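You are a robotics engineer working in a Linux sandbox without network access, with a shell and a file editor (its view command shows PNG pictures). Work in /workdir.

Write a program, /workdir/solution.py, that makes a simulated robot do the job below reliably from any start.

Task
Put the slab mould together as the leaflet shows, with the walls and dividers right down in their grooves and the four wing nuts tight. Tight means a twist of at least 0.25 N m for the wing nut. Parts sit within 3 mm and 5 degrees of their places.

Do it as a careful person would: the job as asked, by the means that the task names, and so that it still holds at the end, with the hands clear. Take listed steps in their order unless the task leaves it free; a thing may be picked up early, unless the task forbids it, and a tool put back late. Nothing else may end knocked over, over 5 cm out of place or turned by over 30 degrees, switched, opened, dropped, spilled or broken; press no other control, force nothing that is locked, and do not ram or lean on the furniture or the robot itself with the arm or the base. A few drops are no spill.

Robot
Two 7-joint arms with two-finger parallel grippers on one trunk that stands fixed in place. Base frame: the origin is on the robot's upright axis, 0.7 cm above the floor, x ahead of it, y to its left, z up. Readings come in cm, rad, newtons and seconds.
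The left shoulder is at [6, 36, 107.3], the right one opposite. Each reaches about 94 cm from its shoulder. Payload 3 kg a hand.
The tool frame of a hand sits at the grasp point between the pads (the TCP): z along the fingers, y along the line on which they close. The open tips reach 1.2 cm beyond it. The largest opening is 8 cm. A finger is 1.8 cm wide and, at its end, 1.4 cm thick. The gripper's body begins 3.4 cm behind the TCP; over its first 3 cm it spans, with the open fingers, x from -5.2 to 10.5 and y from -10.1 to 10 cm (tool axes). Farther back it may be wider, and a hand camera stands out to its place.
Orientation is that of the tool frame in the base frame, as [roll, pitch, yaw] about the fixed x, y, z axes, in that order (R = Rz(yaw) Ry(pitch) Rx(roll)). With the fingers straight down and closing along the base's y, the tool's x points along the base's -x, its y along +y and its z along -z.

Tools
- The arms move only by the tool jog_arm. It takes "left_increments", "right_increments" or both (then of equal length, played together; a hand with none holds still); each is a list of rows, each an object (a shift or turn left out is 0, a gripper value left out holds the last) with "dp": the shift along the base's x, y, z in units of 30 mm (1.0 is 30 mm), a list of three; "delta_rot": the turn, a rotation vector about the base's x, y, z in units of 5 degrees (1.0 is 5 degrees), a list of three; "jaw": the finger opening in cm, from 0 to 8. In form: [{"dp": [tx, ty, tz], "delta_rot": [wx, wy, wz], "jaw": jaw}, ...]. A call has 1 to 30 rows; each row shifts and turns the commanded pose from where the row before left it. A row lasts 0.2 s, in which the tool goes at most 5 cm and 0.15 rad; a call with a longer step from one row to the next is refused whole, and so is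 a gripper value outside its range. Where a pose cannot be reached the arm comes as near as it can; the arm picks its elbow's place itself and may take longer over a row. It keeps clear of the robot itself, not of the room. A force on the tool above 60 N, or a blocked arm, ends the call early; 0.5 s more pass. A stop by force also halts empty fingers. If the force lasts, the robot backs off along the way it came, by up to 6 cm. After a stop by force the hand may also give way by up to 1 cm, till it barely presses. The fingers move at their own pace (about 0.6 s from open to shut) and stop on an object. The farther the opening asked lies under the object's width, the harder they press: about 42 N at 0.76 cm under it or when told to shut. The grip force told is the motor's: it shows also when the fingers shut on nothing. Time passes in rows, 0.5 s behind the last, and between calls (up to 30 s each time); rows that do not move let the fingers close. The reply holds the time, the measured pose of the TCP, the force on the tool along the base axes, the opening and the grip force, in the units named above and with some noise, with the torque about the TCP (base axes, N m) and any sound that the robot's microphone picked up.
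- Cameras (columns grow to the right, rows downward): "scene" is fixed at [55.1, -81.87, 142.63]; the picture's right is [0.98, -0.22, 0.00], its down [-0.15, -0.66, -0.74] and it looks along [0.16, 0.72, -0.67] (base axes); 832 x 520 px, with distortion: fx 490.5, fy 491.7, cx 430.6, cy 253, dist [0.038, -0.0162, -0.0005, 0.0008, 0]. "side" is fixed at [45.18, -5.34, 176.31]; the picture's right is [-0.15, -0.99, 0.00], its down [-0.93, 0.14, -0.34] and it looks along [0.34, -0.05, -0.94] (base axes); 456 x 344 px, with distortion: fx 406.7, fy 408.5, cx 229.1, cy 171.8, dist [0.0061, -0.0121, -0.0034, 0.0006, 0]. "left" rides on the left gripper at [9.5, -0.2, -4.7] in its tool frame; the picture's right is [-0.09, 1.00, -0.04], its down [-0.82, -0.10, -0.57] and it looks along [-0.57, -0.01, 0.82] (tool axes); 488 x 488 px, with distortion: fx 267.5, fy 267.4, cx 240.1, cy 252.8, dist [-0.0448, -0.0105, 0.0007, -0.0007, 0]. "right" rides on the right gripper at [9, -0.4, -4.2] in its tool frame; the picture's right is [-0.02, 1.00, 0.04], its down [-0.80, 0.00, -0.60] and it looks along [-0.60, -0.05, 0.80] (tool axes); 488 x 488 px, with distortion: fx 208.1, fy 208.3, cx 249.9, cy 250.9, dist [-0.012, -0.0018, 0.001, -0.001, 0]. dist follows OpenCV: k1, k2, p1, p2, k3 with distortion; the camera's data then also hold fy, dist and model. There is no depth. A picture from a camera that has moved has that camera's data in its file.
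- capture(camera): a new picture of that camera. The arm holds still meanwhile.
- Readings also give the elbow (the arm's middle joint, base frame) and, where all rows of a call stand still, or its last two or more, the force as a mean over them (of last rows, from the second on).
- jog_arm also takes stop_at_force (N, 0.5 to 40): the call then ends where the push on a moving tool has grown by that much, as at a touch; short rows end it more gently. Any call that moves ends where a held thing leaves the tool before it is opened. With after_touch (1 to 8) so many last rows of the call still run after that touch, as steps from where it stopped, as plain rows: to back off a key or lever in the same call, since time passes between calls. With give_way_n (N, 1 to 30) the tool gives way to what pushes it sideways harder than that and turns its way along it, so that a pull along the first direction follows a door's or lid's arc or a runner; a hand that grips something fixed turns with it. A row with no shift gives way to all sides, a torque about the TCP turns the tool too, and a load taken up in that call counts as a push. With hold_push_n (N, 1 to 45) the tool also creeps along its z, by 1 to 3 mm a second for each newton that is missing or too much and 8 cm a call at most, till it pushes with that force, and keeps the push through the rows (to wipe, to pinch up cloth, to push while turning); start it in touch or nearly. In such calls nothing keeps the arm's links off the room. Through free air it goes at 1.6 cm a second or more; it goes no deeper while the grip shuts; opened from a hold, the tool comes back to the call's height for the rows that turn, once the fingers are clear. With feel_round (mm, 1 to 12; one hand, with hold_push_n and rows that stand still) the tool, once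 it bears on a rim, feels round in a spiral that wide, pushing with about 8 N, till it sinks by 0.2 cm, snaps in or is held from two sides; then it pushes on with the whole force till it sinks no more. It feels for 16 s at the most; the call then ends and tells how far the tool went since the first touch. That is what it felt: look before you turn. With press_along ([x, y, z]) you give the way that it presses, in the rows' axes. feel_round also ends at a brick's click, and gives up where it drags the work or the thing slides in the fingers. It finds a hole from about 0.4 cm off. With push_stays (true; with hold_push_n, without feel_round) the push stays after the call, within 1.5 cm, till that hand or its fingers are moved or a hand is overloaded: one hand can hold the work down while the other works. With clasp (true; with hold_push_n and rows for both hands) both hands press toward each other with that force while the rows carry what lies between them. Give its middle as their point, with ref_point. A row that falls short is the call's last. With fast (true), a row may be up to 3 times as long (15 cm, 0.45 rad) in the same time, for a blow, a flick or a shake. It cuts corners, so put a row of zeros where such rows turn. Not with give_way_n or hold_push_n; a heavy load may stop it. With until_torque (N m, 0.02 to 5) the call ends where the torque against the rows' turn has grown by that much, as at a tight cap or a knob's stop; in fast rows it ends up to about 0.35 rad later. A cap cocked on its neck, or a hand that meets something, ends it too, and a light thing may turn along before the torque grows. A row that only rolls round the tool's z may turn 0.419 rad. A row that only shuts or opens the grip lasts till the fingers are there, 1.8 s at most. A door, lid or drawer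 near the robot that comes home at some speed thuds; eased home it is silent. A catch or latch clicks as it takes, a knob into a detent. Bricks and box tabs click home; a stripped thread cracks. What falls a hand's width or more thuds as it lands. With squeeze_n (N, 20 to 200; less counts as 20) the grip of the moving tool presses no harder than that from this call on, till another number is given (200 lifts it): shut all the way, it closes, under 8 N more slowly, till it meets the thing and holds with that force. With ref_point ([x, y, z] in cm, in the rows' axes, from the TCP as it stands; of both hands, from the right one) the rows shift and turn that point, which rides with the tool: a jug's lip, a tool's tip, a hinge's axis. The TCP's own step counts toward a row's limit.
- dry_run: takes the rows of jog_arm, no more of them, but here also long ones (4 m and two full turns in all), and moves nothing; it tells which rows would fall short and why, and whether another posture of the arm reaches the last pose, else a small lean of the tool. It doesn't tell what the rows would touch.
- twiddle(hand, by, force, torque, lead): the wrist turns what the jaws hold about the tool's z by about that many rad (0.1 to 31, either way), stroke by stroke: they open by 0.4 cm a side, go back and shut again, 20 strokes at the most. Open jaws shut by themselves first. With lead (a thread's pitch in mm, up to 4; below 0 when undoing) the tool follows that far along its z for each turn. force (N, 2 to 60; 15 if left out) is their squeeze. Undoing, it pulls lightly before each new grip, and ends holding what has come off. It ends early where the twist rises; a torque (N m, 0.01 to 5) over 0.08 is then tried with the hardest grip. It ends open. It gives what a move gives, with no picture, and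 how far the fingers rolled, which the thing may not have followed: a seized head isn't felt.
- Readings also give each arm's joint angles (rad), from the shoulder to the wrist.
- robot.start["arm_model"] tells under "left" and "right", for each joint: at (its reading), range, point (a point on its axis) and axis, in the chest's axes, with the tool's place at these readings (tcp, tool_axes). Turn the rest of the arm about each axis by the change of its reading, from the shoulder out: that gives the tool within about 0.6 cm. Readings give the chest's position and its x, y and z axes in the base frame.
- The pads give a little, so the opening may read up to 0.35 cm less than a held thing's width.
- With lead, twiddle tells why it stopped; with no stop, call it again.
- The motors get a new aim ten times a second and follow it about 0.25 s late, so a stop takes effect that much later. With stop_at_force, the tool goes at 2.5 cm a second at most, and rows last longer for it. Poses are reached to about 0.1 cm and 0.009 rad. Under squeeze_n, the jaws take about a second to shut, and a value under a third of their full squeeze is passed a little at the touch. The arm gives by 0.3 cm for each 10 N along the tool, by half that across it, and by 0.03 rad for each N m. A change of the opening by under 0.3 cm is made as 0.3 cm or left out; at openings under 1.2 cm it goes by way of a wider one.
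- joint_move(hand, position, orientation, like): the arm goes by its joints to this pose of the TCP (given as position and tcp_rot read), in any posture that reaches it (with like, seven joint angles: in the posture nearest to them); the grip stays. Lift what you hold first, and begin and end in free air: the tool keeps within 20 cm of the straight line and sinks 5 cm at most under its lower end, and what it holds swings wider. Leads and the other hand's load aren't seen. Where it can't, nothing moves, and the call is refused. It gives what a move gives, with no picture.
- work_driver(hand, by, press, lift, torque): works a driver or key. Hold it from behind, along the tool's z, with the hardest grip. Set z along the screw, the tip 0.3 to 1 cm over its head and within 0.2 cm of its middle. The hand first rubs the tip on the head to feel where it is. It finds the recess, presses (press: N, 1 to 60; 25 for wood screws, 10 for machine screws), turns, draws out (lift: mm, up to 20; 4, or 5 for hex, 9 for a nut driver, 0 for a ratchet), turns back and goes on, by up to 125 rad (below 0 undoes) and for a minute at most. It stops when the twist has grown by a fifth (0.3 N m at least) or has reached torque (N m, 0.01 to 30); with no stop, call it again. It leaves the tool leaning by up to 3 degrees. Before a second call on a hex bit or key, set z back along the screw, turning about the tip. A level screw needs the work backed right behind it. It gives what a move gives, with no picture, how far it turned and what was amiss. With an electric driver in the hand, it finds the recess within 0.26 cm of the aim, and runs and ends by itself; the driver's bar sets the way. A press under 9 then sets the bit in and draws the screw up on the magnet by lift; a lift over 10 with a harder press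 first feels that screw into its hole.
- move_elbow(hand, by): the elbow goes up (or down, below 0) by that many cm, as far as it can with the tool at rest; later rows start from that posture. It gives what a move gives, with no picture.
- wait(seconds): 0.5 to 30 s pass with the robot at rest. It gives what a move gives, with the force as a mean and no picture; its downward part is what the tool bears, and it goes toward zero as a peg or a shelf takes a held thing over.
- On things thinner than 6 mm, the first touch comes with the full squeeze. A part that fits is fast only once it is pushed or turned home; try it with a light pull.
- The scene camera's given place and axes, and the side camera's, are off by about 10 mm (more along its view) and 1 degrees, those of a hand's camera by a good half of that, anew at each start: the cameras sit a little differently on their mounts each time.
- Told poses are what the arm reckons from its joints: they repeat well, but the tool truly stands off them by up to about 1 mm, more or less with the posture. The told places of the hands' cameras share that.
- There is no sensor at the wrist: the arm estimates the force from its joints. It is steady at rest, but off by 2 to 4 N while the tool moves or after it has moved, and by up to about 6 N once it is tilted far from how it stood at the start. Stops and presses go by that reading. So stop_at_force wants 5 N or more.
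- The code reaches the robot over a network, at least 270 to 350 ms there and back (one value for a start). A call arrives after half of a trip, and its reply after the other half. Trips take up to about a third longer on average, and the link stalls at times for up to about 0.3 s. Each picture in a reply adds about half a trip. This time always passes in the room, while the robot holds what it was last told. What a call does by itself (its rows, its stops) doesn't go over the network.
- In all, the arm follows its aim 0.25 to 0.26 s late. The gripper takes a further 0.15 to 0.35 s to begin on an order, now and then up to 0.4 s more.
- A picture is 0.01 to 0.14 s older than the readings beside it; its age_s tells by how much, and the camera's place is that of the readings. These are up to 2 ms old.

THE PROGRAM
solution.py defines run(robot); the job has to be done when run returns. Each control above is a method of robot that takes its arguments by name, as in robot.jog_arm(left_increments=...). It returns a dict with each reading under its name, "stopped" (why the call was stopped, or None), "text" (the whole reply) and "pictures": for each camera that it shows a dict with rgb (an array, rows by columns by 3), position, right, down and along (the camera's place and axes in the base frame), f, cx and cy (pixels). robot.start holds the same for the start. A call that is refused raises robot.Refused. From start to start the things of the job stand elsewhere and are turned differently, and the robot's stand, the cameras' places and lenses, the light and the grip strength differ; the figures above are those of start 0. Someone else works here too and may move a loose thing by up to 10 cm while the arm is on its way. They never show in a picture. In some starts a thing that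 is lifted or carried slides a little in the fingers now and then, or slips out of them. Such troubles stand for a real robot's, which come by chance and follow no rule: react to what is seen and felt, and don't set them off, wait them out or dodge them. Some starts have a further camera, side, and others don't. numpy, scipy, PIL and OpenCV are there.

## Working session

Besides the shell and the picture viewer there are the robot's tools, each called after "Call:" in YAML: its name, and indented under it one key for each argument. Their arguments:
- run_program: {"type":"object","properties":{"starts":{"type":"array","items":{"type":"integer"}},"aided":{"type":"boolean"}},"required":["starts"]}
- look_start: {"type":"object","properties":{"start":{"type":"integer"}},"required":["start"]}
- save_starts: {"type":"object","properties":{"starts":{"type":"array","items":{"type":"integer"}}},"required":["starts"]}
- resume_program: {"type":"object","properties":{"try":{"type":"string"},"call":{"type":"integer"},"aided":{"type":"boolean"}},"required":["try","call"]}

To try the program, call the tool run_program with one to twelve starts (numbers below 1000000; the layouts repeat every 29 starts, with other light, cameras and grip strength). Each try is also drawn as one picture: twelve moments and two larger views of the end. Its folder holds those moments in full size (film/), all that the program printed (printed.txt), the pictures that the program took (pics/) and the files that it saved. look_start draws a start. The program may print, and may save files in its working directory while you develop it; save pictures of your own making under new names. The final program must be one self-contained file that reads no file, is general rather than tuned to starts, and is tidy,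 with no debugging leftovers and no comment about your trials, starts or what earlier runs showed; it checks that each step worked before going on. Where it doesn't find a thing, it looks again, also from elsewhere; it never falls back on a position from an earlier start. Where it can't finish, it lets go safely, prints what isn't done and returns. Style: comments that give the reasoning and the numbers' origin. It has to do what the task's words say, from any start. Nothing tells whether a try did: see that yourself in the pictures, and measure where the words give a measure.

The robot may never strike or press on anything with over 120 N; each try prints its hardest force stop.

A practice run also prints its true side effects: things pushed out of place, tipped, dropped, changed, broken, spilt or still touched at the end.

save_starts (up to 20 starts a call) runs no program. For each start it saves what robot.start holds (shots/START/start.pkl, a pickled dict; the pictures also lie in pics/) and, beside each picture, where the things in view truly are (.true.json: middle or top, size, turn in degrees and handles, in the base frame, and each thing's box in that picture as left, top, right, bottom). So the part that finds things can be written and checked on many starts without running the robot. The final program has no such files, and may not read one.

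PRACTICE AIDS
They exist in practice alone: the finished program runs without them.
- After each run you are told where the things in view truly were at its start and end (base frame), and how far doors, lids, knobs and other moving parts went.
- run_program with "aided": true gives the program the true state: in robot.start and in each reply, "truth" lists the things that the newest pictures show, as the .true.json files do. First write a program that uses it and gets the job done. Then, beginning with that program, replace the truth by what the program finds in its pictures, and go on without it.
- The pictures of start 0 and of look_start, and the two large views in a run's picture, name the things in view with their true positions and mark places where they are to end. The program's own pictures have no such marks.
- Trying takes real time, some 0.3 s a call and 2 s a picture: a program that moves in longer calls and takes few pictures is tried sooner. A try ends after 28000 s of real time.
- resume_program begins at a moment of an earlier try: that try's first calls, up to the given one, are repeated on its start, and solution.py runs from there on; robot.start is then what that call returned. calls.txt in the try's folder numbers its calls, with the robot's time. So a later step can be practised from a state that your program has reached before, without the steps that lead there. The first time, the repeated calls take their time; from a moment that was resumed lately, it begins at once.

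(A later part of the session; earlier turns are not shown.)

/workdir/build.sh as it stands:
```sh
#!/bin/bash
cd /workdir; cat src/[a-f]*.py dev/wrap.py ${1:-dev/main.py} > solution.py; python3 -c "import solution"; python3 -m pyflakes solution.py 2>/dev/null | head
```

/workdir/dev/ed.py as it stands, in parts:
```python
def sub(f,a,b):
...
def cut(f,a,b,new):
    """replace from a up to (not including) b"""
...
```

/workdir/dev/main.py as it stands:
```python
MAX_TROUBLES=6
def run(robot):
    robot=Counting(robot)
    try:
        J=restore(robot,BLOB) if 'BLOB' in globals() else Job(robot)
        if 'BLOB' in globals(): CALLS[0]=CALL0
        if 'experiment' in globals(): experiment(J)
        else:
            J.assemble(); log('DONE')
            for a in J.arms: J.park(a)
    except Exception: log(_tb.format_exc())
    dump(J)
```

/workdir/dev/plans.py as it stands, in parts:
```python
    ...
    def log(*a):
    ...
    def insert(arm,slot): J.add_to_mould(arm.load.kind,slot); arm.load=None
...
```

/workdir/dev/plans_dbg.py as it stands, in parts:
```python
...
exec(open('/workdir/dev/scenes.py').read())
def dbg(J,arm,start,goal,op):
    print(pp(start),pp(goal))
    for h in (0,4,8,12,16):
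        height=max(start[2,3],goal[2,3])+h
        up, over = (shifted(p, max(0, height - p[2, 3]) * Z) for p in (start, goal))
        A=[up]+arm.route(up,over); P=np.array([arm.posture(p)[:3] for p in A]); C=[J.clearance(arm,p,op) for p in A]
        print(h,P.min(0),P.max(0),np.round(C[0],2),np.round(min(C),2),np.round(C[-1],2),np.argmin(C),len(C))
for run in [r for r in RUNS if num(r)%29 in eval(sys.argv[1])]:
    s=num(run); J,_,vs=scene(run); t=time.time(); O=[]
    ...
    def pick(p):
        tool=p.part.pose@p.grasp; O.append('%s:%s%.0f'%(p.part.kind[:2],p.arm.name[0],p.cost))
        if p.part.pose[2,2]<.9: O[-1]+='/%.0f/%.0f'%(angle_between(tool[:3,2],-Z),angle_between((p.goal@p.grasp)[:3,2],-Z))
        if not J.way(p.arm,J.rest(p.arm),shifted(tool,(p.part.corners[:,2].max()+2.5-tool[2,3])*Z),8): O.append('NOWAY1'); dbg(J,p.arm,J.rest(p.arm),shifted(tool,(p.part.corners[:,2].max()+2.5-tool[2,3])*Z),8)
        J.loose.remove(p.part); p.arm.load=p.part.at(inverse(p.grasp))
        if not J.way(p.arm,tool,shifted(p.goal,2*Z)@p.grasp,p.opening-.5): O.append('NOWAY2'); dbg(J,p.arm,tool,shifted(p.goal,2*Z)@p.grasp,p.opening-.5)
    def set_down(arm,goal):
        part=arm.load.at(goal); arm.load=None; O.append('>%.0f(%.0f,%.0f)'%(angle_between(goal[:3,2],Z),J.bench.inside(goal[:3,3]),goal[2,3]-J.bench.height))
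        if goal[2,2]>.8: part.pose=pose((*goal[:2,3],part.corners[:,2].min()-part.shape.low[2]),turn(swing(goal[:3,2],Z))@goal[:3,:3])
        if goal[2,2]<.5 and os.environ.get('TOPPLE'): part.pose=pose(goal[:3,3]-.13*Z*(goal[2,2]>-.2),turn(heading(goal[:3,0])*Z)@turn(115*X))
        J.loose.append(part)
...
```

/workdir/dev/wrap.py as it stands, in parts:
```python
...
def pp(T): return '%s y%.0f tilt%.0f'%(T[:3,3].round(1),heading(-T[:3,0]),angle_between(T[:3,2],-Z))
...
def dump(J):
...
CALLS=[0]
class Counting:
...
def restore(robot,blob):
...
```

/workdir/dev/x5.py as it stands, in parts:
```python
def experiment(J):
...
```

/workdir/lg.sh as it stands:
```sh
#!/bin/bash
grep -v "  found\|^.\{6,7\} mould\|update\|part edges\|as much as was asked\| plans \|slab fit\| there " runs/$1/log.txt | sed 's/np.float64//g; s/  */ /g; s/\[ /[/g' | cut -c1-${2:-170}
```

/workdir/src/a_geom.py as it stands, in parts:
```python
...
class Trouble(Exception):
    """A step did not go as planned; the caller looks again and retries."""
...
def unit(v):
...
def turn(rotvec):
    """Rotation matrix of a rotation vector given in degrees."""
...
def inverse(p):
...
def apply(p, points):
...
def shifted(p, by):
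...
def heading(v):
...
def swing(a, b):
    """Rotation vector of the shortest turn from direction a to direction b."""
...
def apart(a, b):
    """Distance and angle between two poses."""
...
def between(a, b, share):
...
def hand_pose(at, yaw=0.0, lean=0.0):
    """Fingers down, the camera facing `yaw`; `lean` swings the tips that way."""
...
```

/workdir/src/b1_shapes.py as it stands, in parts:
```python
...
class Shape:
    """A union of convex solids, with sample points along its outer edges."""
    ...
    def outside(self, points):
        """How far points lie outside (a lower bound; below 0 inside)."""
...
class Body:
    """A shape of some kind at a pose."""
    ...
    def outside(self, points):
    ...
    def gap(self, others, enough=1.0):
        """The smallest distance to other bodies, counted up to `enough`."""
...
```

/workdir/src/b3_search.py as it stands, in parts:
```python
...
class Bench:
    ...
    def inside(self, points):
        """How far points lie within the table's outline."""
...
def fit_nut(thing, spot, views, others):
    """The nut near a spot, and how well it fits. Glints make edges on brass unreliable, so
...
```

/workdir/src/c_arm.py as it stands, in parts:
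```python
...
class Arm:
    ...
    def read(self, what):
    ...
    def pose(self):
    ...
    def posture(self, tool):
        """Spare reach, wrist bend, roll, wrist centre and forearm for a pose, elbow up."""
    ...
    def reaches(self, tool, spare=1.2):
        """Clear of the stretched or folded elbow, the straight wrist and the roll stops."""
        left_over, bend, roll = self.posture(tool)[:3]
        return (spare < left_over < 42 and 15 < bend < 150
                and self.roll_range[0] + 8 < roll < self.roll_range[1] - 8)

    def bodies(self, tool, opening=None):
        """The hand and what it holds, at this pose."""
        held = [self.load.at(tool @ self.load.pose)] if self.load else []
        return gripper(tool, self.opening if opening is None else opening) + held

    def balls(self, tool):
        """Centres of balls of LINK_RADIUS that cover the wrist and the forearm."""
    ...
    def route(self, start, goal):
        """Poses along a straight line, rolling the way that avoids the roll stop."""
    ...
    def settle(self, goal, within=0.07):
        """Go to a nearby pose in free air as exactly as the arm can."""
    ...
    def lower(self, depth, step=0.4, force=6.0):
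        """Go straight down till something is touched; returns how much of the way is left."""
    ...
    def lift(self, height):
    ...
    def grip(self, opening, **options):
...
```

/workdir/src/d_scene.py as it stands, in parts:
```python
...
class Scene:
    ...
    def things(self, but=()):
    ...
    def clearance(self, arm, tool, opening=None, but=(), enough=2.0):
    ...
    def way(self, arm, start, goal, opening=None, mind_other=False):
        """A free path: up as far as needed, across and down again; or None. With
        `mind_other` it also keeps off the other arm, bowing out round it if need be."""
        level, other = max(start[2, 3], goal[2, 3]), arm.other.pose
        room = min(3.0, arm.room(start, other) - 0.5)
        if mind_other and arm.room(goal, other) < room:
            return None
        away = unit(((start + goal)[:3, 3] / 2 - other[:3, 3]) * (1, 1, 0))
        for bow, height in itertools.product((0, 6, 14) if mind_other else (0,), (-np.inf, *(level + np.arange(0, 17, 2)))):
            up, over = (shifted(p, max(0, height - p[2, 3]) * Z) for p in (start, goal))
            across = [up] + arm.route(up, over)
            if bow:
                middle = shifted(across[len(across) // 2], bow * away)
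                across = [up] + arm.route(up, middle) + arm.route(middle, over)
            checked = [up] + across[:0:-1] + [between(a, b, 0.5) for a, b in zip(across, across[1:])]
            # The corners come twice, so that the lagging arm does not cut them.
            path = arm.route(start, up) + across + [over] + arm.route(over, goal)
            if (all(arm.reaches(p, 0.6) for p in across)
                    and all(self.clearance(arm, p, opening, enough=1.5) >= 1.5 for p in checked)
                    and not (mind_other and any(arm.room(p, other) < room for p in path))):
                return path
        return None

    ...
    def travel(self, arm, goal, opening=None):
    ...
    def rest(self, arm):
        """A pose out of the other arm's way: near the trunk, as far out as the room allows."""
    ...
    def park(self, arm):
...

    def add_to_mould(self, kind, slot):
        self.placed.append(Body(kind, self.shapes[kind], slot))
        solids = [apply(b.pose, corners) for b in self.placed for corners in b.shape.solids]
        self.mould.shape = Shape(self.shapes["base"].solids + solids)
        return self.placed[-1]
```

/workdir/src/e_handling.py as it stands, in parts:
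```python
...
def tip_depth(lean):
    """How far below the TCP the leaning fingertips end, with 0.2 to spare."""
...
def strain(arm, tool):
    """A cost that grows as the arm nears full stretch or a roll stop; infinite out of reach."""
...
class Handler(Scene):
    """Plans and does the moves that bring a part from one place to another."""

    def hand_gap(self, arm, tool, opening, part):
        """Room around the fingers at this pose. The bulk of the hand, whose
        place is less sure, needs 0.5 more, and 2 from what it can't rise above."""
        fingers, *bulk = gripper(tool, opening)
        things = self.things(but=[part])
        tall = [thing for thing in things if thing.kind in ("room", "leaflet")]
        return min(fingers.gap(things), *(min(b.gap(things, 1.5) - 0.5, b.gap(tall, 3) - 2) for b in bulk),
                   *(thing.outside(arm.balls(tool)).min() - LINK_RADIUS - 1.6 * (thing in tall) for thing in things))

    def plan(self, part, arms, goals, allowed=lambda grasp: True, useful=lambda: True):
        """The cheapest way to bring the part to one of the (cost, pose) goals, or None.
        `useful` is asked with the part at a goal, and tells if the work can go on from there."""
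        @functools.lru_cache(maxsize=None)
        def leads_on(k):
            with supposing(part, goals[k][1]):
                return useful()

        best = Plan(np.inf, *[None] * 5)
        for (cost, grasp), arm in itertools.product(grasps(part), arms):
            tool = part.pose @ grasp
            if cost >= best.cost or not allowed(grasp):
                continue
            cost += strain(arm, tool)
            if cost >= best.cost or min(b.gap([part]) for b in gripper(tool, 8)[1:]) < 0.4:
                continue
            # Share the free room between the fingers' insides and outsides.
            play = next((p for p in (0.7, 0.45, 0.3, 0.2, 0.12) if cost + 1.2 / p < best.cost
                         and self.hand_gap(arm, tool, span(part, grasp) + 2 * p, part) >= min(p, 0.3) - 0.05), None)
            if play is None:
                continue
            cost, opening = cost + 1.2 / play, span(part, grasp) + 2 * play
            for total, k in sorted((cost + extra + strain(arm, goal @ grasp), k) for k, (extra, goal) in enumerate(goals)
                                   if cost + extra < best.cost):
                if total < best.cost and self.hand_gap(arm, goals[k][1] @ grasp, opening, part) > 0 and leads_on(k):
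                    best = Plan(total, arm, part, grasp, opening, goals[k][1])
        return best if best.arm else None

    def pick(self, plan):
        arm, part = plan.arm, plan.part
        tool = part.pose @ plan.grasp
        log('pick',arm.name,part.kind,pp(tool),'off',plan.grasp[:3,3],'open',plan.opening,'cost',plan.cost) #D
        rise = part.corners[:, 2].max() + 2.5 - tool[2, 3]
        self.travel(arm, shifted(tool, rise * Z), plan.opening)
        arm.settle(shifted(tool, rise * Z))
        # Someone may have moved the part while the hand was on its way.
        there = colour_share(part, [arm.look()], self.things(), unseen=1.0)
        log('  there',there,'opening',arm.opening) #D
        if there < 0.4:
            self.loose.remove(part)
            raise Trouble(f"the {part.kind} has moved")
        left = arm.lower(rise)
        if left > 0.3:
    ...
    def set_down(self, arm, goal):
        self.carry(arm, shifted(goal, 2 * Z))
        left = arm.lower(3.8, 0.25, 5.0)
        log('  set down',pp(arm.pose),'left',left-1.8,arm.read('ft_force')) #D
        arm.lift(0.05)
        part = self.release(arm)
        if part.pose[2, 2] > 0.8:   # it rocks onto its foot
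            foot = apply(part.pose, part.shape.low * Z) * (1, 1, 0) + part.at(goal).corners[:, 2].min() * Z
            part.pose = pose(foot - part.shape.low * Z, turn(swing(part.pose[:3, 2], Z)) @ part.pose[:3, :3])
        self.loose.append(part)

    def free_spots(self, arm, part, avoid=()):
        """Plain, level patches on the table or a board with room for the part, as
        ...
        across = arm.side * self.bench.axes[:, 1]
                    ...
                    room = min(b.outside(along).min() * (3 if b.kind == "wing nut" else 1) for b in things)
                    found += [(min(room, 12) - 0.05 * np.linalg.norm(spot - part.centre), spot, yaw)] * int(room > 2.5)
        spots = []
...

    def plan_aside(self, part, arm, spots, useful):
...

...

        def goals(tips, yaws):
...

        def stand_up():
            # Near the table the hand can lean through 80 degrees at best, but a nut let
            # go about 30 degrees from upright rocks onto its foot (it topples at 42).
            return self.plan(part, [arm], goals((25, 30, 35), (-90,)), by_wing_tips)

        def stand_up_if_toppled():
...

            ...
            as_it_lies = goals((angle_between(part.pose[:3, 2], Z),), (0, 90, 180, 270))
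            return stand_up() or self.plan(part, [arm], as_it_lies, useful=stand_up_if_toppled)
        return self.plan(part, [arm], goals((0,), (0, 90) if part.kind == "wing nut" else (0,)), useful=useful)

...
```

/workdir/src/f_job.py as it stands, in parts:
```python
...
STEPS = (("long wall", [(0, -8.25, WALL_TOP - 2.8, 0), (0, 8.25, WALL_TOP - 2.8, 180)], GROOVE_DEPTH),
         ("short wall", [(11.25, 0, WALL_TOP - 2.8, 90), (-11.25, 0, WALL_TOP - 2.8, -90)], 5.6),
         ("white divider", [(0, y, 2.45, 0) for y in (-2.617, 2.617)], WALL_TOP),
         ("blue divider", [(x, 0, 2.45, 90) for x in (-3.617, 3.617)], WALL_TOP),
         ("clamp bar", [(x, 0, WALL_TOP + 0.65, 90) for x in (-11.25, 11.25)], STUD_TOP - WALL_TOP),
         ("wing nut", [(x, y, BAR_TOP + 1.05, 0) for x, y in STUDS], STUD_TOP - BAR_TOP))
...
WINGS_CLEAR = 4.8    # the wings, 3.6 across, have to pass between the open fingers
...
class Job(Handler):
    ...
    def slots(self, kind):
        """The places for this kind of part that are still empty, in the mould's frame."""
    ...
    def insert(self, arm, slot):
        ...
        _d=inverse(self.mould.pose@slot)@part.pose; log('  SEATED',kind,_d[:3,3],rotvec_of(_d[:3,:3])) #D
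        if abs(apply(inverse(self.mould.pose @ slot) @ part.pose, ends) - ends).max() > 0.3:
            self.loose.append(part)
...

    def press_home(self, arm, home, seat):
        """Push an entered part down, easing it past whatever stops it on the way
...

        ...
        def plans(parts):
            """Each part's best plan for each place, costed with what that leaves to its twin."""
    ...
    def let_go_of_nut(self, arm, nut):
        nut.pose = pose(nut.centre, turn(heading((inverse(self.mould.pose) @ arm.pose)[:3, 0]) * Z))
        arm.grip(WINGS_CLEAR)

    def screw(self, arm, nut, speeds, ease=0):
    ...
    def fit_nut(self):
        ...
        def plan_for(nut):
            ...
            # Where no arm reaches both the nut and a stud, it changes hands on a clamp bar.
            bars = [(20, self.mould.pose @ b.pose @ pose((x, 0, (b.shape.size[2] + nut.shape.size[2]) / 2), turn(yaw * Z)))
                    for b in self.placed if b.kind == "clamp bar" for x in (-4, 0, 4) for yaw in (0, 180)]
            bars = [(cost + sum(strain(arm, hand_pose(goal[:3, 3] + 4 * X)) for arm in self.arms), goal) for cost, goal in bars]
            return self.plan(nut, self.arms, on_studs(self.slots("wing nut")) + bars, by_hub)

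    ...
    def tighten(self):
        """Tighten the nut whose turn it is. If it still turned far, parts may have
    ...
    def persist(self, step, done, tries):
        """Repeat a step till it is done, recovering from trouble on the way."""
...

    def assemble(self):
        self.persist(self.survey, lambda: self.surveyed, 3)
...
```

```bash
cd /workdir && cat dev/ed.py && python3 - <<'EOF'
exec(open('dev/ed.py').read())
cut('d_','        away = unit(((start + goal)','            checked = [up]','''        away = unit(((start + goal)[:3, 3] / 2 - other[:3, 3]) * (1, 1, 0))
        # A far-leaning hand may have to be set upright on the way, lest the wrist go straight.
        for upright, bow, height in itertools.product(range(1 + int(max(start[2, 2], goal[2, 2]) > -0.9)),
                                                      (0, 6, 14) if mind_other else (0,), (-np.inf, *(level + np.arange(0, 17, 2)))):
            corners = up, over = [shifted(p, max(0, height - p[2, 3]) * Z) for p in (start, goal)]
            if upright:
                corners = [up, *(pose(p[:3, 3], turn(swing(p[:3, 2], -Z)) @ p[:3, :3]) for p in corners), over]
            if bow:
                straight = arm.route(*corners[upright:upright + 2])
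                corners.insert(upright + 1, shifted(straight[len(straight) // 2], bow * away))
            across = [up] + [p for leg in zip(corners, corners[1:]) for p in arm.route(*leg)]
''')
sub('e_','''                    found += [(min(room, 12) - 0.05 * np.linalg.norm(spot - part.centre), spot, yaw)] * int(room > 2.5)''',
'''                    merit = min(room, 12) + min(self.bench.inside(spot), 8) - 0.05 * np.linalg.norm(spot - part.centre)
                    found += [(merit, spot, yaw)] * int(room > 2.5)''')
sub('e_','''            # go about 30 degrees from upright rocks onto its foot (it topples at 42).
            return self.plan(part, [arm], goals((25, 30, 35), (-90,)), by_wing_tips)''','''            # go about 30 degrees from upright rocks onto its foot (it topples at 42).
            return self.plan(part, [arm], goals((25, 30, 35, 38), (-90,)), by_wing_tips)''')
EOF
sed -n '/def way/,/return None$/p' src/d_scene.py | head -5; ./build.sh; export OMP_NUM_THREADS=1; (TOPPLE=1 timeout 560 python3 dev/plans.py '(3,8,14,15,16,21,23)' nuts & TOPPLE=1 timeout 560 python3 dev/plans.py '(7,20)' nuts draw; wait)
```

```text
def sub(f,a,b):
    import glob
    f=glob.glob('/workdir/src/'+f+'*')[0] if '/' not in f else f
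    s=open(f).read(); assert s.count(a)==1,(f,s.count(a),a); open(f,'w').write(s.replace(a,b))
def cut(f,a,b,new):
    """replace from a up to (not including) b"""
    import glob
    f=glob.glob('/workdir/src/'+f+'*')[0] if '/' not in f else f
    s=open(f).read(); assert s.count(a)==1,(f,s.count(a),a); i=s.index(a); j=s.index(b,i+1) if b else len(s); open(f,'w').write(s[:i]+new+s[j:])
    def way(self, arm, start, goal, opening=None, mind_other=False):
        """A free path: up as far as needed, across and down again; or None. With
        `mind_other` it also keeps off the other arm, bowing out round it if need be."""
        level, other = max(start[2, 3], goal[2, 3]), arm.other.pose
        room = min(3.0, arm.room(start, other) - 0.5)
3 pull(c0.6 b-1.0) wi:l2 wi:l2 wi:l2/0/0 >90(9,1) wi:l4/10/55 >25(14,1) wi:l2 wi:l19/26/51 >38(9,1) wi:l2/0/13 >25(9,1) wi:l22 >0(3,9) wi:r2 17s
8 pull(c0.3 b-1.6) wi:l2 wi:l4 wi:l28/10/53 >38(9,1) wi:l20/10/61 >30(11,1) wi:l4 wi:l2/0/13 >25(9,1) wi:l2 8s
14 pull(c0.5 b-1.1) wi:l2 wi:l24/10/56 NOWAY2 >35(16,1) wi:l2 wi:l19/10/61 NOWAY2 >30(16,1) wi:l2 wi:l19/10/56 NOWAY2 >35(12,1) wi:l22 >0(8,9) wi:r2 15s
15 pull(c0.6 b-1.3) wi:l2 wi:l2 wi:l4/10/10 >90(11,1) wi:l2 >0(15,1) wi:l2 wi:l15/26/54 NOWAY2 >35(11,1) wi:l22 >0(10,10) wi:r2 11s
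16 pull(c0.5 b-1.5) wi:l2 wi:l4 wi:l18/10/61 NOWAY2 >30(10,1) wi:l2 wi:l6/0/0 >90(11,1) wi:l20/26/51 >38(11,1) wi:l2/0/13 >25(11,1) wi:l22 >0(5,9) wi:r2 13s
7 pull(c2.2 b-1.5 wing nut) TROUBLE found no way to move the wing nut 75s
    [61.127 20.738  1.532] [-0.541 -0.841  0.   ] gap 9.0 best [0.78, 0.82, 0.83, 0.87, 0.87]
    [62.067 14.117  0.78 ] [-0.582  0.813  0.   ] gap 4.7 best [0.68, 0.68, 0.68, 0.68, 0.69]
    [67.251 17.619  1.79 ] [0. 0. 1.] gap 4.1 best [-0.27, -0.19, 0.01, 0.03, 0.03]
    [70.429 20.571  1.805] [0. 0. 1.] gap 6.6 best [-1.2, -1.2, -1.16, -1.16, -0.89]
20 pull(c0.5 b-1.3) wi:l2 wi:l2 wi:l5/10/55 NOWAY2 >25(11,1) wi:l3 wi:l2/0/0 >90(8,1) wi:l29/26/51 >38(8,1) wi:l10/0/13 >25(8,1) wi:l22 >0(6,9) wi:r2 9s
21 pull(c0.5 b-1.4) wi:l6/15/50 >25(9,1) wi:l2 wi:l5/15/50 >25(9,1) wi:l2 wi:l2/0/0 >90(8,1) wi:l2 >0(15,1) wi:l2 wi:l28/26/51 >38(9,1) wi:l4/0/13 >25(9,1) wi:l22 >0(10,9) wi:r2 21s
23 pull(c0.5 b-1.2) wi:l2 wi:l11/21/44 >25(9,1) wi:l2 wi:l4/0/0 >90(10,1) wi:l14/30/30 >30(17,1) wi:l2 wi:l19/26/51 >38(10,1) wi:l2/0/13 >25(10,1) wi:l22 >0(11,9) wi:r2 20s
```

View /workdir/dev/v.png

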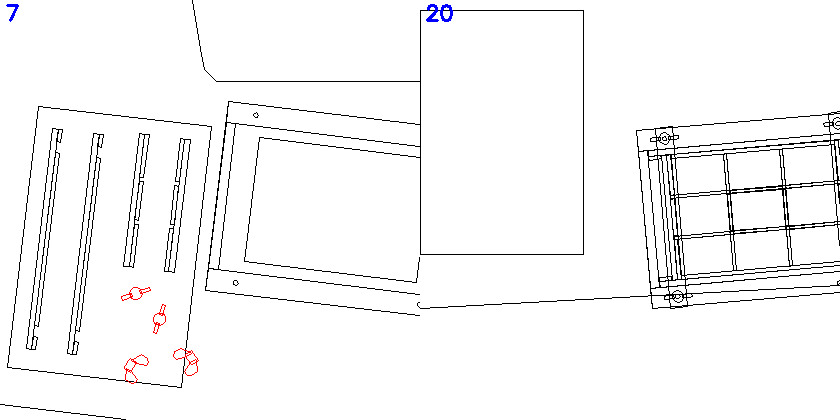

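```bash
cd /workdir && export OMP_NUM_THREADS=1 && python3 - <<'EOF'
exec(open('dev/ed.py').read())
sub('e_','if part.pose[2, 2] > 0.8: ','if part.pose[2, 2] > 0.7: ')
sub('dev/plans.py','goal[2,2]>.8','goal[2,2]>.7')
s=open('dev/plans.py').read()
s=s.replace("O.append('NOWAY2')","O.append('NOWAY2'); dbg(J,p.arm,tool,shifted(p.goal,2*Z)@p.grasp,p.opening-.5)")
s=s.replace("for run in [","""def dbg(J,arm,start,goal,op):
    print(pp(start),pp(goal),arm.roll_range,np.array(arm.posture(start)[:3]))
    for h in (0,8,16):
        over=shifted(goal,h*Z); u=pose(over[:3,3],turn(swing(over[:3,2],-Z))@over[:3,:3])
        print(h,np.array([arm.posture(between(u,over,k))[1:3] for k in np.linspace(0,1,7)]).round().T.tolist(),len(arm.route(u,over)))
for run in [""",1)
open('dev/plans_dbg.py','w').write(s)
EOF
./build.sh; (TOPPLE=1 timeout 500 python3 dev/plans_dbg.py '(20,16)' nuts & TOPPLE=1 timeout 500 python3 dev/plans_dbg.py '(14,15)' nuts; wait)
```

```text
[60.1 14.7 75.3] y-92 tilt10 [65.7 33.6 77.9] y180 tilt61 [-209.  119.] [ 23.998  22.505 -62.427]
0 [[41.0, 26.0, 11.0, -12.0, -3.0, 14.0, 29.0], [-183.0, -187.0, -199.0, 39.0, 9.0, 21.0, 16.0]] 53
8 [[49.0, 34.0, 19.0, 4.0, -9.0, 5.0, 21.0], [-183.0, -186.0, -192.0, 110.0, 21.0, 13.0, 20.0]] 53
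16 [[59.0, 44.0, 29.0, 14.0, -6.0, -5.0, 11.0], [-183.0, -185.0, -189.0, -201.0, 65.0, 14.0, 21.0]] 53
16 pull(c0.5 b-1.5) wi:l2 wi:l4 wi:l18/10/61 NOWAY2 >30(10,1) wi:l2 wi:l6/0/0 >90(11,1) wi:l20/26/51 >38(11,1) wi:l22 >0(5,9) wi:r2 13s
[59.  32.3 76.4] y-162 tilt10 [68.4 47.7 78.4] y180 tilt56 [-209.  119.] [  27.255   28.72  -176.027]
0 [[46.0, 33.0, 21.0, 13.0, 8.0, 14.0, 24.0], [-196.0, -202.0, -214.0, 112.0, 59.0, 45.0, 38.0]] 52
8 [[54.0, 41.0, 28.0, 18.0, 12.0, 12.0, 20.0], [-196.0, -200.0, -209.0, 132.0, 88.0, 56.0, 46.0]] 52
16 [[63.0, 50.0, 37.0, 26.0, 18.0, 13.0, 17.0], [-196.0, -199.0, -206.0, -217.0, 118.0, 79.0, 57.0]] 52
[67.  25.8 77.1] y-179 tilt10 [68.6 47.7 78.9] y180 tilt61 [-209.  119.] [  18.348   41.641 -182.736]
0 [[47.0, 32.0, 19.0, 11.0, 8.0, 18.0, 30.0], [-196.0, -203.0, -217.0, 97.0, 49.0, 41.0, 33.0]] 53
8 [[54.0, 40.0, 27.0, 16.0, 10.0, 14.0, 25.0], [-196.0, -201.0, -211.0, 125.0, 72.0, 49.0, 40.0]] 53
16 [[63.0, 49.0, 36.0, 24.0, 16.0, 13.0, 20.0], [-196.0, -200.0, -207.0, -221.0, 106.0, 65.0, 50.0]] 53
[69.5 22.9 76.3] y-111 tilt10 [64.  48.2 78.4] y150 tilt56 [-209.  119.] [ 11.489  61.669 -98.272]
0 [[41.0, 29.0, 19.0, 14.0, 15.0, 22.0, 31.0], [-217.0, 135.0, 118.0, 80.0, 46.0, 34.0, 25.0]] 52
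8 [[50.0, 38.0, 27.0, 19.0, 17.0, 20.0, 28.0], [-217.0, -223.0, 125.0, 103.0, 68.0, 46.0, 34.0]] 52
16 [[59.0, 47.0, 36.0, 27.0, 22.0, 21.0, 25.0], [-217.0, -222.0, 130.0, 116.0, 93.0, 65.0, 47.0]] 52
14 pull(c0.5 b-1.1) wi:l2 wi:l24/10/56 NOWAY2 >35(16,1) wi:l2 wi:l19/10/61 NOWAY2 >30(16,1) wi:l2 wi:l19/10/56 NOWAY2 >35(12,1) wi:l22 >0(8,9) wi:r2 15s
[66.  30.1 76.9] y-9 tilt10 [65.1 47.1 78.4] y-150 tilt55 [-209.  119.] [22.549 25.225 -5.21 ]
0 [[42.0, 29.0, 17.0, 7.0, 2.0, 12.0, 24.0], [-161.0, -155.0, -142.0, -84.0, -33.0, -30.0, -25.0]] 7
8 [[50.0, 37.0, 25.0, 14.0, 5.0, 8.0, 18.0], [-161.0, -156.0, -148.0, -125.0, -61.0, -35.0, -32.0]] 7
16 [[60.0, 47.0, 34.0, 23.0, 13.0, 7.0, 13.0], [-161.0, -157.0, -151.0, -140.0, -108.0, -56.0, -40.0]] 7
20 pull(c0.5 b-1.3) wi:l2 wi:l2 wi:l5/10/55 NOWAY2 >25(11,1) wi:l3 wi:l2/0/0 >90(8,1) wi:l29/26/51 >38(8,1) wi:l22 >0(6,9) wi:r2 9s
[62.5 51.3 75.6] y180 tilt26 [61.3 51.3 77.7] y180 tilt54 [-209.  119.] [  11.796   76.641 -190.585]
0 [[38.0, 25.0, 12.0, -3.0, -3.0, 11.0, 24.0], [-195.0, -201.0, -215.0, 56.0, 17.0, 22.0, 19.0]] 52
8 [[47.0, 34.0, 21.0, 10.0, -4.0, 3.0, 17.0], [-195.0, -199.0, -207.0, 120.0, 39.0, 20.0, 25.0]] 52
16 [[57.0, 44.0, 31.0, 19.0, 8.0, -1.0, 8.0], [-195.0, -198.0, -203.0, -215.0, 97.0, 36.0, 26.0]] 52
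15 pull(c0.6 b-1.3) wi:l2 wi:l2 wi:l4/10/10 >90(11,1) wi:l2 >0(15,1) wi:l2 wi:l15/26/54 NOWAY2 >35(11,1) wi:l22 >0(10,10) wi:r2 11s
```

```bash
cd /workdir && export OMP_NUM_THREADS=1 && python3 - <<'EOF'
exec(open('dev/ed.py').read())
cut('c_','''        """Clear of the stretched or folded elbow''','''    def bodies''','''        """Clear of the stretched or folded elbow, the roll stops, and of a wrist that is
        straight or, beyond that, bent upward."""
        left_over, bend, roll, _, forearm = self.posture(tool)
        upward = unit(np.cross(forearm, tool[:3, 2])) @ unit(np.cross(forearm, Z))
        return (spare < left_over < 42 and 15 < bend < 150 and upward < 0.2
                and self.roll_range[0] + 8 < roll < self.roll_range[1] - 8)

''')
sub('e_','useful=stand_up_if_toppled)','useful=lambda: useful() or stand_up_if_toppled())')
EOF
./build.sh; (TOPPLE=1 timeout 570 python3 dev/plans.py 'range(0,29,2)' nuts & TOPPLE=1 timeout 570 python3 dev/plans.py 'range(1,29,2)' nuts; wait)
```

```text
0 pull(c3.1 b-1.7 clamp bar) cl:r3 >0(8,1) pull(c0.6 b-1.7) wi:l2 wi:l2 wi:l4 wi:l6/21/44 >25(8,1) wi:l22 >0(15,9) wi:r2 7s
1 pull(c0.4 b-1.1) wi:l2 wi:l10/30/30 >30(12,1) wi:l2 wi:l2 >0(11,1) wi:l2 wi:l4 >0(12,1) wi:l22 >0(3,9) wi:r2 8s
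3 pull(c0.6 b-1.0) wi:l2 wi:l2 wi:l2/0/0 >90(9,1) wi:l6/15/50 >25(14,1) wi:l2 wi:l20/26/51 >38(9,1) wi:l22 >0(3,9) wi:r2 14s
2 pull(c0.6 b-1.7) wi:l2 wi:l2 wi:l11/15/15 >90(16,1) wi:l4 >0(13,1) wi:l2 wi:l20/26/51 >38(8,1) wi:l22 >0(9,9) wi:r2 15s
5 pull(c0.3 b-1.0) wi:l2 wi:l14/40/25 >25(11,2) wi:l2 wi:l5/15/50 >25(11,2) wi:l2 wi:l5/15/50 >25(10,2) wi:l22 >0(14,9) wi:r2 8s
4 pull(c1.1 b-0.6) wi:l2 wi:l20/10/61 >30(4,1) wi:l2 wi:l20/10/61 >30(4,1) wi:l2 wi:l6/15/50 >25(7,1) wi:l22 >0(1,9) wi:r2 9s
6 pull(c0.5 b-1.3) wi:l2 wi:l2/0/0 >90(12,1) wi:l5/10/55 >25(8,1) wi:l2 wi:l9/10/55 >25(8,1) wi:l2 wi:l32/48/29 >38(11,1) wi:l22 >0(13,9) wi:r2 13s
8 pull(c0.3 b-1.6) wi:l2 wi:l4 wi:l28/10/53 >38(9,1) wi:l2 wi:l19/10/61 >30(9,1) wi:l2 6s
10 pull(c2.7 b-1.0) wi:l2 wi:l2 wi:l5/15/50 >25(8,1) wi:l2 wi:l5/15/50 >25(8,1) wi:l22 >0(6,9) wi:r2 5s
12 pull(c0.3 b-1.5) wi:l2 wi:l8 wi:l10/30/30 >30(9,1) wi:l2 wi:l18/0/55 >35(9,1) wi:l22 >0(11,9) wi:r2 8s
7 pull(c2.2 b-1.5 wing nut) wi:l9/0/0 >90(11,1) pull(c0.5 b-1.5) wi:l2 wi:l2/0/0 >90(11,1) wi:l2 >0(16,1) wi:l2 wi:l2/0/0 >115(14,1) wi:l17/26/54 >35(11,1) wi:l25/26/54 >35(10,1) wi:l2 >0(12,1) wi:l2 wi:l2 >0(13,1) wi:l22 >0(9,10) wi:r2 38s
14 pull(c0.5 b-1.1) wi:l2 wi:l26/10/56 >35(10,1) wi:l2 wi:l21/10/61 >30(10,1) wi:l2 wi:l21/10/56 >35(13,1) wi:l2 >0(13,1) wi:l22 >0(8,9) wi:r2 16s
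9 pull(c0.4 b-1.7) wi:l2 wi:l20/10/61 >30(5,1) wi:l2 wi:l8/0/0 >90(11,1) wi:l20/10/61 >30(7,1) wi:l30/26/51 >38(9,1) wi:l4 NOWAY2 >0(11,1) wi:l2 wi:l7 >0(11,1) wi:l22 >0(10,9) wi:r2 18s
16 pull(c0.5 b-1.5) wi:l2 wi:l4 wi:l20/10/56 >35(8,1) wi:l2 wi:l6/0/0 >90(11,1) wi:l21/26/51 >38(8,1) wi:l22 >0(5,9) wi:r2 12s
11 pull(c0.5 b-1.5) wi:l2 wi:l2 wi:l5/15/50 >25(9,1) wi:l2 wi:l20/10/56 >35(9,1) wi:l22 >0(8,9) wi:r2 6s
18 pull(c0.4 b-1.5) wi:l2 wi:l5 wi:l7/10/55 >25(6,1) wi:l2 wi:l14/10/55 >25(6,1) wi:l22 >0(10,9) wi:r2 6s
13 pull(c1.6 b-1.1) wi:l2 wi:l2 wi:l20/10/61 >30(12,1) wi:l20/10/61 >30(7,1) wi:l2 wi:l2 >0(13,1) wi:l22 >0(1,9) wi:r2 9s
20 pull(c0.5 b-1.3) wi:l2 wi:l2 wi:l6/10/55 >25(10,1) wi:l4 wi:l2/0/0 >90(8,1) wi:l29/26/51 >38(8,1) wi:l22 >0(6,9) wi:r2 9s
22 pull(c0.4 b-1.0) wi:l2 wi:l12 wi:l2 wi:l2 >0(8,1) wi:l24 >0(10,9) wi:r2 4s
15 pull(c0.6 b-1.3) wi:l2 wi:l2 wi:l4/10/10 >90(11,1) wi:l2 >0(15,1) wi:l2 wi:l16/26/54 >35(6,1) wi:l22 >0(10,10) wi:r2 11s
24 pull(c1.7 b-0.5) wi:l2 wi:l2 wi:l4 wi:l9 >0(9,1) wi:l22 >0(14,10) wi:r2 5s
17 pull(c0.3 b-1.0) wi:l10/10/50 >30(9,1) wi:l2 wi:l2 wi:l5/15/50 >25(9,1) wi:l2 wi:l19/10/56 >35(9,1) wi:l22 >0(3,9) wi:r2 8s
26 pull(c0.5 b-1.5) wi:l2 wi:l11/0/60 >30(11,1) wi:l2 wi:l2/0/0 >90(9,1) wi:l2 >0(15,1) wi:l2 wi:l15/26/54 >35(9,1) wi:l22 >0(13,10) wi:r2 13s
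28 pull(c0.4 b-1.5) wi:l2 wi:l2 wi:l2 wi:l5/15/50 >25(9,1) wi:l22 >0(5,9) wi:r2 3s
21 pull(c0.5 b-1.4) wi:l7/15/50 >25(8,1) wi:l2 wi:l6/15/50 >25(8,1) wi:l2 wi:l2/0/0 >90(8,1) wi:l2 >0(15,1) wi:l2 wi:l29/26/51 >38(8,1) wi:l22 >0(10,9) wi:r2 19s
23 pull(c0.5 b-1.2) wi:l2 wi:l11/21/44 >25(9,1) wi:l2 wi:l4/0/0 >90(10,1) wi:l14/30/30 >30(17,1) wi:l2 wi:l20/26/51 >38(10,1) wi:l22 >0(11,9) wi:r2 18s
25 pull(c2.9 b-0.9) wi:l2 wi:l4 wi:l5/10/55 >25(8,1) wi:l2/0/0 >90(14,1) wi:l2 >0(14,1) wi:l2 wi:l25/26/54 >35(10,1) wi:l5 NOWAY2 >0(11,1) wi:l22 >0(-3,10) wi:r2 13s
27 pull(c5.5 b1.0) wi:l2 wi:l8/15/50 NOWAY1 >25(13,1) wi:l4 wi:l4/0/0 >90(10,1) wi:l5/15/15 >90(15,1) wi:l24/26/51 >38(10,1) wi:l2 wi:l29/26/51 >38(13,1) wi:l24 >0(-1,9) wi:r3 15s
19 pull(c0.4 b-1.2) wi:r2 wi:l2 wi:l2/0/0 >90(16,1) wi:l2 >0(8,1) wi:l2 wi:l20/26/51 >38(10,1) wi:l2 11s
```

```bash
cd /workdir && export OMP_NUM_THREADS=1 && python3 - <<'EOF'
s=open('dev/plans.py').read()
s=s.replace("O.append('NOWAY1')","O.append('NOWAY1'); dbg(J,p.arm,J.rest(p.arm),shifted(tool,(p.part.corners[:,2].max()+2.5-tool[2,3])*Z),8)").replace("O.append('NOWAY2')","O.append('NOWAY2'); dbg(J,p.arm,tool,shifted(p.goal,2*Z)@p.grasp,p.opening-.5)")
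s=s.replace("for run in [","""def dbg(J,arm,start,goal,op):
    print(pp(start),pp(goal))
    for h in (0,4,8,12,16):
        height=max(start[2,3],goal[2,3])+h
        up, over = (shifted(p, max(0, height - p[2, 3]) * Z) for p in (start, goal))
        A=[up]+arm.route(up,over); P=np.array([arm.posture(p)[:3] for p in A]); C=[J.clearance(arm,p,op) for p in A]
        p=A[np.argmin(C)]; who=[(b.kind,round(min(x.gap([b],3) for x in arm.bodies(p,op)),1),round(b.outside(arm.balls(p)).min()-7,1)) for b in J.things()]
        print(h,P.min(0),P.max(0),np.round(C[0],2),np.round(min(C),2),np.round(C[-1],2),np.argmin(C),len(C),sum(arm.reaches(p,.6) for p in A),[w for w in who if min(w[1:])<1.5])
for run in [""",1)
open('dev/plans_dbg.py','w').write(s)
EOF
(TOPPLE=1 timeout 500 python3 dev/plans_dbg.py '(9,27)' nuts & TOPPLE=1 timeout 500 python3 dev/plans_dbg.py '(25,)' nuts; wait) | sed 's/np.float64//g'
```

```text
[68.8 47.9 74.7] y105 tilt0 [68.8 43.4 76.7] y-75 tilt0
0 [ 15.924  44.202 -81.736] [16.597 45.049 94.256] 2.0 1.02 2.0 11 24 24 [('room', (1.0), (4.3))]
4 [ 16.49   47.722 -81.736] [17.17  48.513 94.256] 2.0 1.02 2.0 11 24 24 [('room', (1.0), (4.3))]
8 [ 16.771  51.613 -81.736] [17.454 52.35  94.256] 2.0 1.02 2.0 11 24 24 [('room', (1.0), (4.3))]
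12 [ 16.762  55.829 -81.736] [17.446 56.514 94.256] 2.0 1.02 2.0 11 24 24 [('room', (1.0), (4.3))]
16 [ 16.465  60.325 -81.736] [17.145 60.962 94.256] 2.0 1.02 2.0 11 24 24 [('room', (1.0), (4.3))]
25 pull(c2.9 b-0.9) wi:l2 wi:l4 wi:l5/10/55 >25(8,1) wi:l2/0/0 >90(14,1) wi:l2 >0(14,1) wi:l2 wi:l25/26/54 >35(10,1) wi:l5 NOWAY2 >0(11,1) wi:l22 >0(-3,10) wi:r2 13s
[68.  51.8 76.4] y62 tilt0 [71.  47.3 78.4] y-75 tilt0
0 [ 14.16   46.558 -84.871] [16.132 49.045 47.827] 0.89 0.21 2.0 10 19 19 [('wing nut', (0.2), (11.4))]
4 [ 14.589  50.182 -84.871] [16.576 52.513 47.827] 2.0 1.28 2.0 6 19 19 [('room', (1.3), (4.5))]
8 [ 14.741  54.159 -84.871] [16.733 56.341 47.827] 2.0 1.28 2.0 6 19 19 [('room', (1.3), (4.5))]
12 [ 14.613  58.444 -84.871] [16.601 60.487 47.827] 2.0 1.28 2.0 6 19 19 [('room', (1.3), (4.5))]
16 [ 14.208  62.997 -84.871] [16.181 64.915 47.827] 2.0 1.28 2.0 6 19 19 [('room', (1.3), (4.5))]
9 pull(c0.4 b-1.7) wi:l2 wi:l20/10/61 >30(5,1) wi:l2 wi:l8/0/0 >90(11,1) wi:l20/10/61 >30(7,1) wi:l30/26/51 >38(9,1) wi:l4 NOWAY2 >0(11,1) wi:l2 wi:l7 >0(11,1) wi:l22 >0(10,9) wi:r2 17s
[47.  34.  99.3] y-0 tilt0 [77.4 18.1 79.1] y-174 tilt15
0 [   0.39    59.519 -159.913] [ 37.284 110.104   2.793] 2.0 2.0 2.0 0 25 24 []
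4 [  -0.506   66.363 -159.15 ] [ 35.627 118.609   2.793] 2.0 2.0 2.0 0 25 24 []
8 [  -1.609   72.931 -158.855] [ 33.622 121.614   2.793] 2.0 2.0 2.0 0 25 23 []
12 [  -2.909   79.23  -158.551] [ 31.321 124.521   2.793] 2.0 2.0 2.0 0 25 22 []
16 [  -4.397   85.292 -158.239] [ 28.771 127.321   2.793] 2.0 2.0 2.0 0 25 21 []
27 pull(c5.5 b1.0) wi:l2 wi:l8/15/50 NOWAY1 >25(13,1) wi:l4 wi:l4/0/0 >90(10,1) wi:l5/15/15 >90(15,1) wi:l24/26/51 >38(10,1) wi:l2 wi:l29/26/51 >38(13,1) wi:l24 >0(-1,9) wi:r3 15s
```

```bash
cd /workdir && export OMP_NUM_THREADS=1 && python3 - <<'EOF'
exec(open('dev/ed.py').read())
cut('d_','    def way(','            checked = [up]','''    def way(self, arm, start, goal, opening=None, mind_other=False):
        """A free path: up as far as needed, across, bowing aside if need be, and down
        again; or None. With `mind_other` it also keeps off the other arm."""
        (low, high), other = sorted((start[2, 3], goal[2, 3])), arm.other.pose
        room = min(3.0, arm.room(start, other) - 0.5)
        if mind_other and arm.room(goal, other) < room:
            return None
        away = unit(((start + goal)[:3, 3] / 2 - other[:3, 3]) * (1, 1, 0))
        heights = (-np.inf, *(high + np.arange(0, 17, 2)), *np.arange(high - 4, low, -4))
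        # A far-leaning hand may have to be set upright on the way, lest the wrist go straight.
        leaning = max(start[2, 2], goal[2, 2]) > -0.9
        for upright, bow, height in itertools.product((0, 1) if leaning else (0,), (0, 6, -6, 14), heights):
            corners = up, over = [shifted(p, max(0, height - p[2, 3]) * Z) for p in (start, goal)]
            if upright:
                corners = [up, *(pose(p[:3, 3], turn(swing(p[:3, 2], -Z)) @ p[:3, :3]) for p in corners), over]
            if bow:
                straight = arm.route(*corners[upright:upright + 2])
                corners.insert(upright + 1, shifted(straight[len(straight) // 2], bow * away))
            across = [up] + [p for leg in zip(corners, corners[1:]) for p in arm.route(*leg)]
''')
sub('f_','''            bars = [(cost + sum(strain(arm, hand_pose(goal[:3, 3] + 4 * X)) for arm in self.arms), goal) for cost, goal in bars]
''','''            bars = [(20 + sum(strain(arm, hand_pose(goal[:3, 3] + 4 * X)) for arm in self.arms)
                     + 0.3 * max(0, 10 - self.bench.inside(goal[:3, 3])), goal) for goal in bars]
''')
sub('f_','''bars = [(20, self.mould.pose @ b.pose @ pose((x, 0, (b.shape.size[2] + nut.shape.size[2]) / 2), turn(yaw * Z)))''',
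'''bars = [self.mould.pose @ b.pose @ pose((x, 0, (b.shape.size[2] + nut.shape.size[2]) / 2), turn(yaw * Z))''')
# failed grasps get dearer
sub('e_','''    """Plans and does the moves that bring a part from one place to another."""
''','''    """Plans and does the moves that bring a part from one place to another."""

    def __init__(self, robot):
        super().__init__(robot)
        self.tried = []   # the tool's poses at all picks so far
''')
sub('e_','''            cost += strain(arm, tool)
            if cost >= best.cost or min''','''            # A part that is still where it was gripped before has had no luck with that grasp.
            cost += strain(arm, tool) + 3 * sum(abs(tool - old)[:3, 3].max() < 0.7 and apart(tool, old)[1] < 8 for old in self.tried)
            if cost >= best.cost or min''')
sub('e_','''        rise = part.corners[:, 2].max() + 2.5 - tool[2, 3]
''','''        rise = part.corners[:, 2].max() + 2.5 - tool[2, 3]
        self.tried.append(tool)
''')
cut('f_','''        if abs(apply(inverse(self.mould.pose @ slot) @ part.pose, ends) - ends).max() > 0.3:''','    def press_home','''        error = abs(apply(inverse(self.mould.pose @ slot) @ part.pose, ends) - ends).max()
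        self.loose.append(part)
        # The pictures are good to about 0.15. Where they leave doubt, touch decides:
        # a part can be right down only in its grooves or on its studs.
        if error > 0.8 or (error > 0.25 and not self.pressed_down(part, self.mould.pose @ slot)):
            raise Trouble(f"the {kind} is not in its place")
        self.loose.remove(part)
        self.add_to_mould(kind, slot)

    def pressed_down(self, part, seat):
        """Press on both ends of a part with the shut fingers; tells if they are down."""
        heights = []
        for x in np.array((-1, 1)) * min(part.shape.high[0] - 2.5, 8):   # clear of walls and studs
            top = apply(seat, (x, 0, part.shape.high[2]))
            options = [(arm, hand_pose(top + (tip_depth(lean) - 0.2) * Z, heading(seat[:3, 0]) + yaw, lean), abs(lean))
                       for arm in self.arms for yaw in (0, 180) for lean in (0, -20, 20)]
            arm, tool, _ = min(options, key=lambda o: strain(*o[:2]) + 0.1 * o[2] + 0.01 * sum(apart(o[0].pose, o[1])))
            self.travel(arm, shifted(tool, 4 * Z), 0)
            arm.settle(shifted(tool, 4 * Z))
            arm.lower(3)
            arm.lower(1.8, 0.12, 12)
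            heights.append(arm.pose[2, 3] - tool[2, 3])
            arm.lift(4)
        log('  FELT',part.kind,np.array(heights)) #D
        return max(heights) < 0.22

''')
cut('f_','    def assemble(self):',None,'''    def nut_step(self):
        return self.fit_nut() if self.slots("wing nut") else self.tighten()

    def assemble(self):
        self.persist(self.survey, lambda: self.surveyed, 3)
        self.persist(self.pull_base, lambda: self.base_in_reach, 10)
        for kind, _, _ in STEPS[:-1]:
            self.persist(functools.partial(self.fit_slab, kind), lambda: not self.slots(kind), 14)
        self.persist(self.nut_step, lambda: not self.slots("wing nut") and not self.unchecked, 60)
''')
sub('f_','''                arm.grip(WINGS_CLEAR)
                raise Trouble("the fingers missed the nut's hub")''','''                if 0.4 < arm.opening < 0.9:   # a bare stud: the nut has fallen off
                    self.take_from_mould(nut)
                    self.unchecked.remove(nut)
                arm.grip(WINGS_CLEAR)
                raise Trouble("the fingers missed the nut's hub")''')
cut('d_','    def add_to_mould',None,'''    def add_to_mould(self, kind, slot):
        self.placed.append(Body(kind, self.shapes[kind], slot))
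        self.reshape_mould()
        return self.placed[-1]

    def take_from_mould(self, part):
        self.placed.remove(part)
        self.reshape_mould()

    def reshape_mould(self):
        solids = [apply(b.pose, corners) for b in self.placed for corners in b.shape.solids]
        self.mould.shape = Shape(self.shapes["base"].solids + solids)
''')
EOF
cat > dev/main.py <<'EOF'
MAX_TROUBLES=8
def run(robot):
    robot=Counting(robot)
    try:
        J=restore(robot,BLOB) if 'BLOB' in globals() else Job(robot)
        if 'BLOB' in globals(): CALLS[0]=CALL0
        if 'experiment' in globals(): experiment(J)
        else:
            J.assemble(); log('DONE')
            for a in J.arms: J.park(a)
    except Exception: log(_tb.format_exc())
    dump(J)
EOF
./build.sh; (TOPPLE=1 timeout 570 python3 dev/plans.py '(4,9,12,20,25,2,7)'  & TOPPLE=1 timeout 570 python3 dev/plans.py '(27,11,13,28,19,21)'; wait)
```

```text
2 pull(c0.6 b-1.7) lo:l4 lo:l3 sh:l4 sh:l3 wh:r8 wh:r6 bl:r3 bl:r2 cl:r8 cl:r2 wi:l2 wi:l2 wi:l11/15/15 >90(16,1) wi:l4 >0(13,1) wi:l2 wi:l20/26/51 >38(8,1) wi:l22 >0(9,9) wi:r2 35s
11 pull(c0.5 b-1.5) lo:l3 lo:l2 sh:l3 sh:l2 wh:r6 wh:r5 bl:r3 bl:r2 cl:r38 cl:r2 wi:l2 wi:l2 wi:l5/15/50 >25(9,1) wi:l2 wi:l20/10/56 >35(9,1) wi:l22 >0(8,9) wi:r2 37s
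4 pull(c1.1 b-0.6) lo:l3 lo:l2 sh:l7 sh:l4 wh:r4 wh:r3 SHOVE8 [-4.  0.] bl:r7 bl:r2 cl:r6 cl:r3 wi:l2 wi:l20/10/61 >30(4,1) wi:l2 wi:l20/10/61 >30(4,1) wi:l2 wi:l6/15/50 >25(7,1) wi:l24 >0(2,9) wi:r2 78s
13 pull(c1.6 b-1.1) lo:l3 lo:l2 SHOVE23 [ 4. -0.] sh:l27 sh:l4 wh:r6 wh:r3 bl:r3 bl:r2 cl:r17 cl:r2 wi:l2 wi:l2 wi:l20/10/61 >30(12,1) wi:l20/10/61 >30(7,1) wi:l2 wi:l2 >0(13,1) wi:l25 >0(1,9) wi:r2 92s
21 pull(c0.5 b-1.4) lo:l5 lo:l4 sh:l6 sh:l4 wh:r3 wh:r2 bl:r3 bl:r2 cl:r7 cl:r2 wi:l7/15/50 >25(8,1) wi:l2 wi:l6/15/50 >25(8,1) wi:l2 wi:l2/0/0 >90(8,1) wi:l2 >0(15,1) wi:l2 wi:l29/26/51 >38(8,1) wi:l22 >0(10,9) wi:r2 31s
7 pull(c2.2 b-1.5 wing nut) wi:l9/0/0 >90(11,1) pull(c0.5 b-1.5) lo:l4 lo:l2 sh:l4 sh:l3 wh:r6 wh:r4 bl:r3 bl:r2 cl:r3 cl:r2 wi:l2 wi:l2/0/0 >90(11,1) wi:l2 >0(16,1) wi:l2 wi:l2/0/0 >115(14,1) wi:l17/26/54 >35(11,1) wi:l25/26/54 >35(10,1) wi:l2 >0(12,1) wi:l2 wi:l2 >0(13,1) wi:l23 >0(9,10) wi:r2 51s
27 pull(c5.5 b1.0) lo:l23 lo:l2 >0(8,5) lo:r2 sh:l11 sh:l7 wh:r5 wh:r5 bl:r3 bl:r2 cl:r9 cl:r4 wi:l2 wi:l8/15/50 >25(13,1) wi:l4 wi:l4/0/0 >90(10,1) wi:l5/15/15 >90(15,1) wi:l24/26/51 >38(10,1) wi:l2 wi:l29/26/51 >38(13,1) wi:l27 >0(-1,9) wi:r3 42s
28 pull(c0.4 b-1.5) lo:l4 lo:l3 sh:l3 sh:l2 wh:r19 wh:r3 bl:r3 bl:r2 cl:r7 cl:r2 wi:l2 wi:l2 wi:l2 wi:l5/15/50 >25(9,1) wi:l23 >0(8,9) wi:r2 36s
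9 pull(c0.4 b-1.7) lo:l4 lo:l2 SHOVEinf sh:l25 sh:l3 wh:r4 wh:r3 bl:r12 bl:r2 cl:r4 cl:r2 wi:l2 wi:l20/10/61 >30(5,1) wi:l2 wi:l8/0/0 >90(11,1) wi:l20/10/61 >30(7,1) wi:l30/26/51 >38(9,1) wi:l4 >0(11,1) wi:l2 wi:l7 >0(11,1) wi:l22 >0(10,9) wi:r2 76s
19 pull(c0.4 b-1.2) lo:l5 lo:l4 sh:l4 sh:l3 wh:r4 wh:r3 bl:r3 bl:r2 cl:r17 cl:r2 wi:r2 wi:l2 wi:l2/0/0 >90(16,1) wi:l2 >0(8,1) wi:l2 wi:l20/26/51 >38(10,1) wi:l2 34s
12 pull(c0.3 b-1.5) lo:l3 lo:l2 SHOVE12 [4. 0.] sh:l12 sh:l2 wh:r4 wh:r3 bl:r3 bl:r2 cl:r3 cl:r2 wi:l2 wi:l8 wi:l10/30/30 >30(9,1) wi:l2 wi:l18/0/55 >35(9,1) wi:l22 >0(11,9) wi:r2 84s
20 pull(c0.5 b-1.3) SHOVE14 [4. 0.] lo:l22 lo:l2 sh:l3 sh:l2 wh:r4 wh:r4 bl:r19 bl:r2 cl:r6 cl:r2 wi:l2 wi:l2 wi:l6/10/55 >25(10,1) wi:l4 wi:l2/0/0 >90(8,1) wi:l29/26/51 >38(8,1) wi:l23 >0(6,9) wi:r2 157s
25 pull(c2.9 b-0.9) lo:l20 lo:l2 sh:l23 sh:l2 >0(9,5) sh:r3 wh:r4 wh:r4 bl:r9 bl:r2 cl:r4 cl:r3 wi:l2 wi:l4 wi:l5/10/55 >25(8,1) wi:l2/0/0 >90(14,1) wi:l2 >0(14,1) wi:l2 wi:l25/26/54 >35(10,1) wi:l5 >0(11,1) wi:l25 >0(-1,10) wi:r2 80s
```

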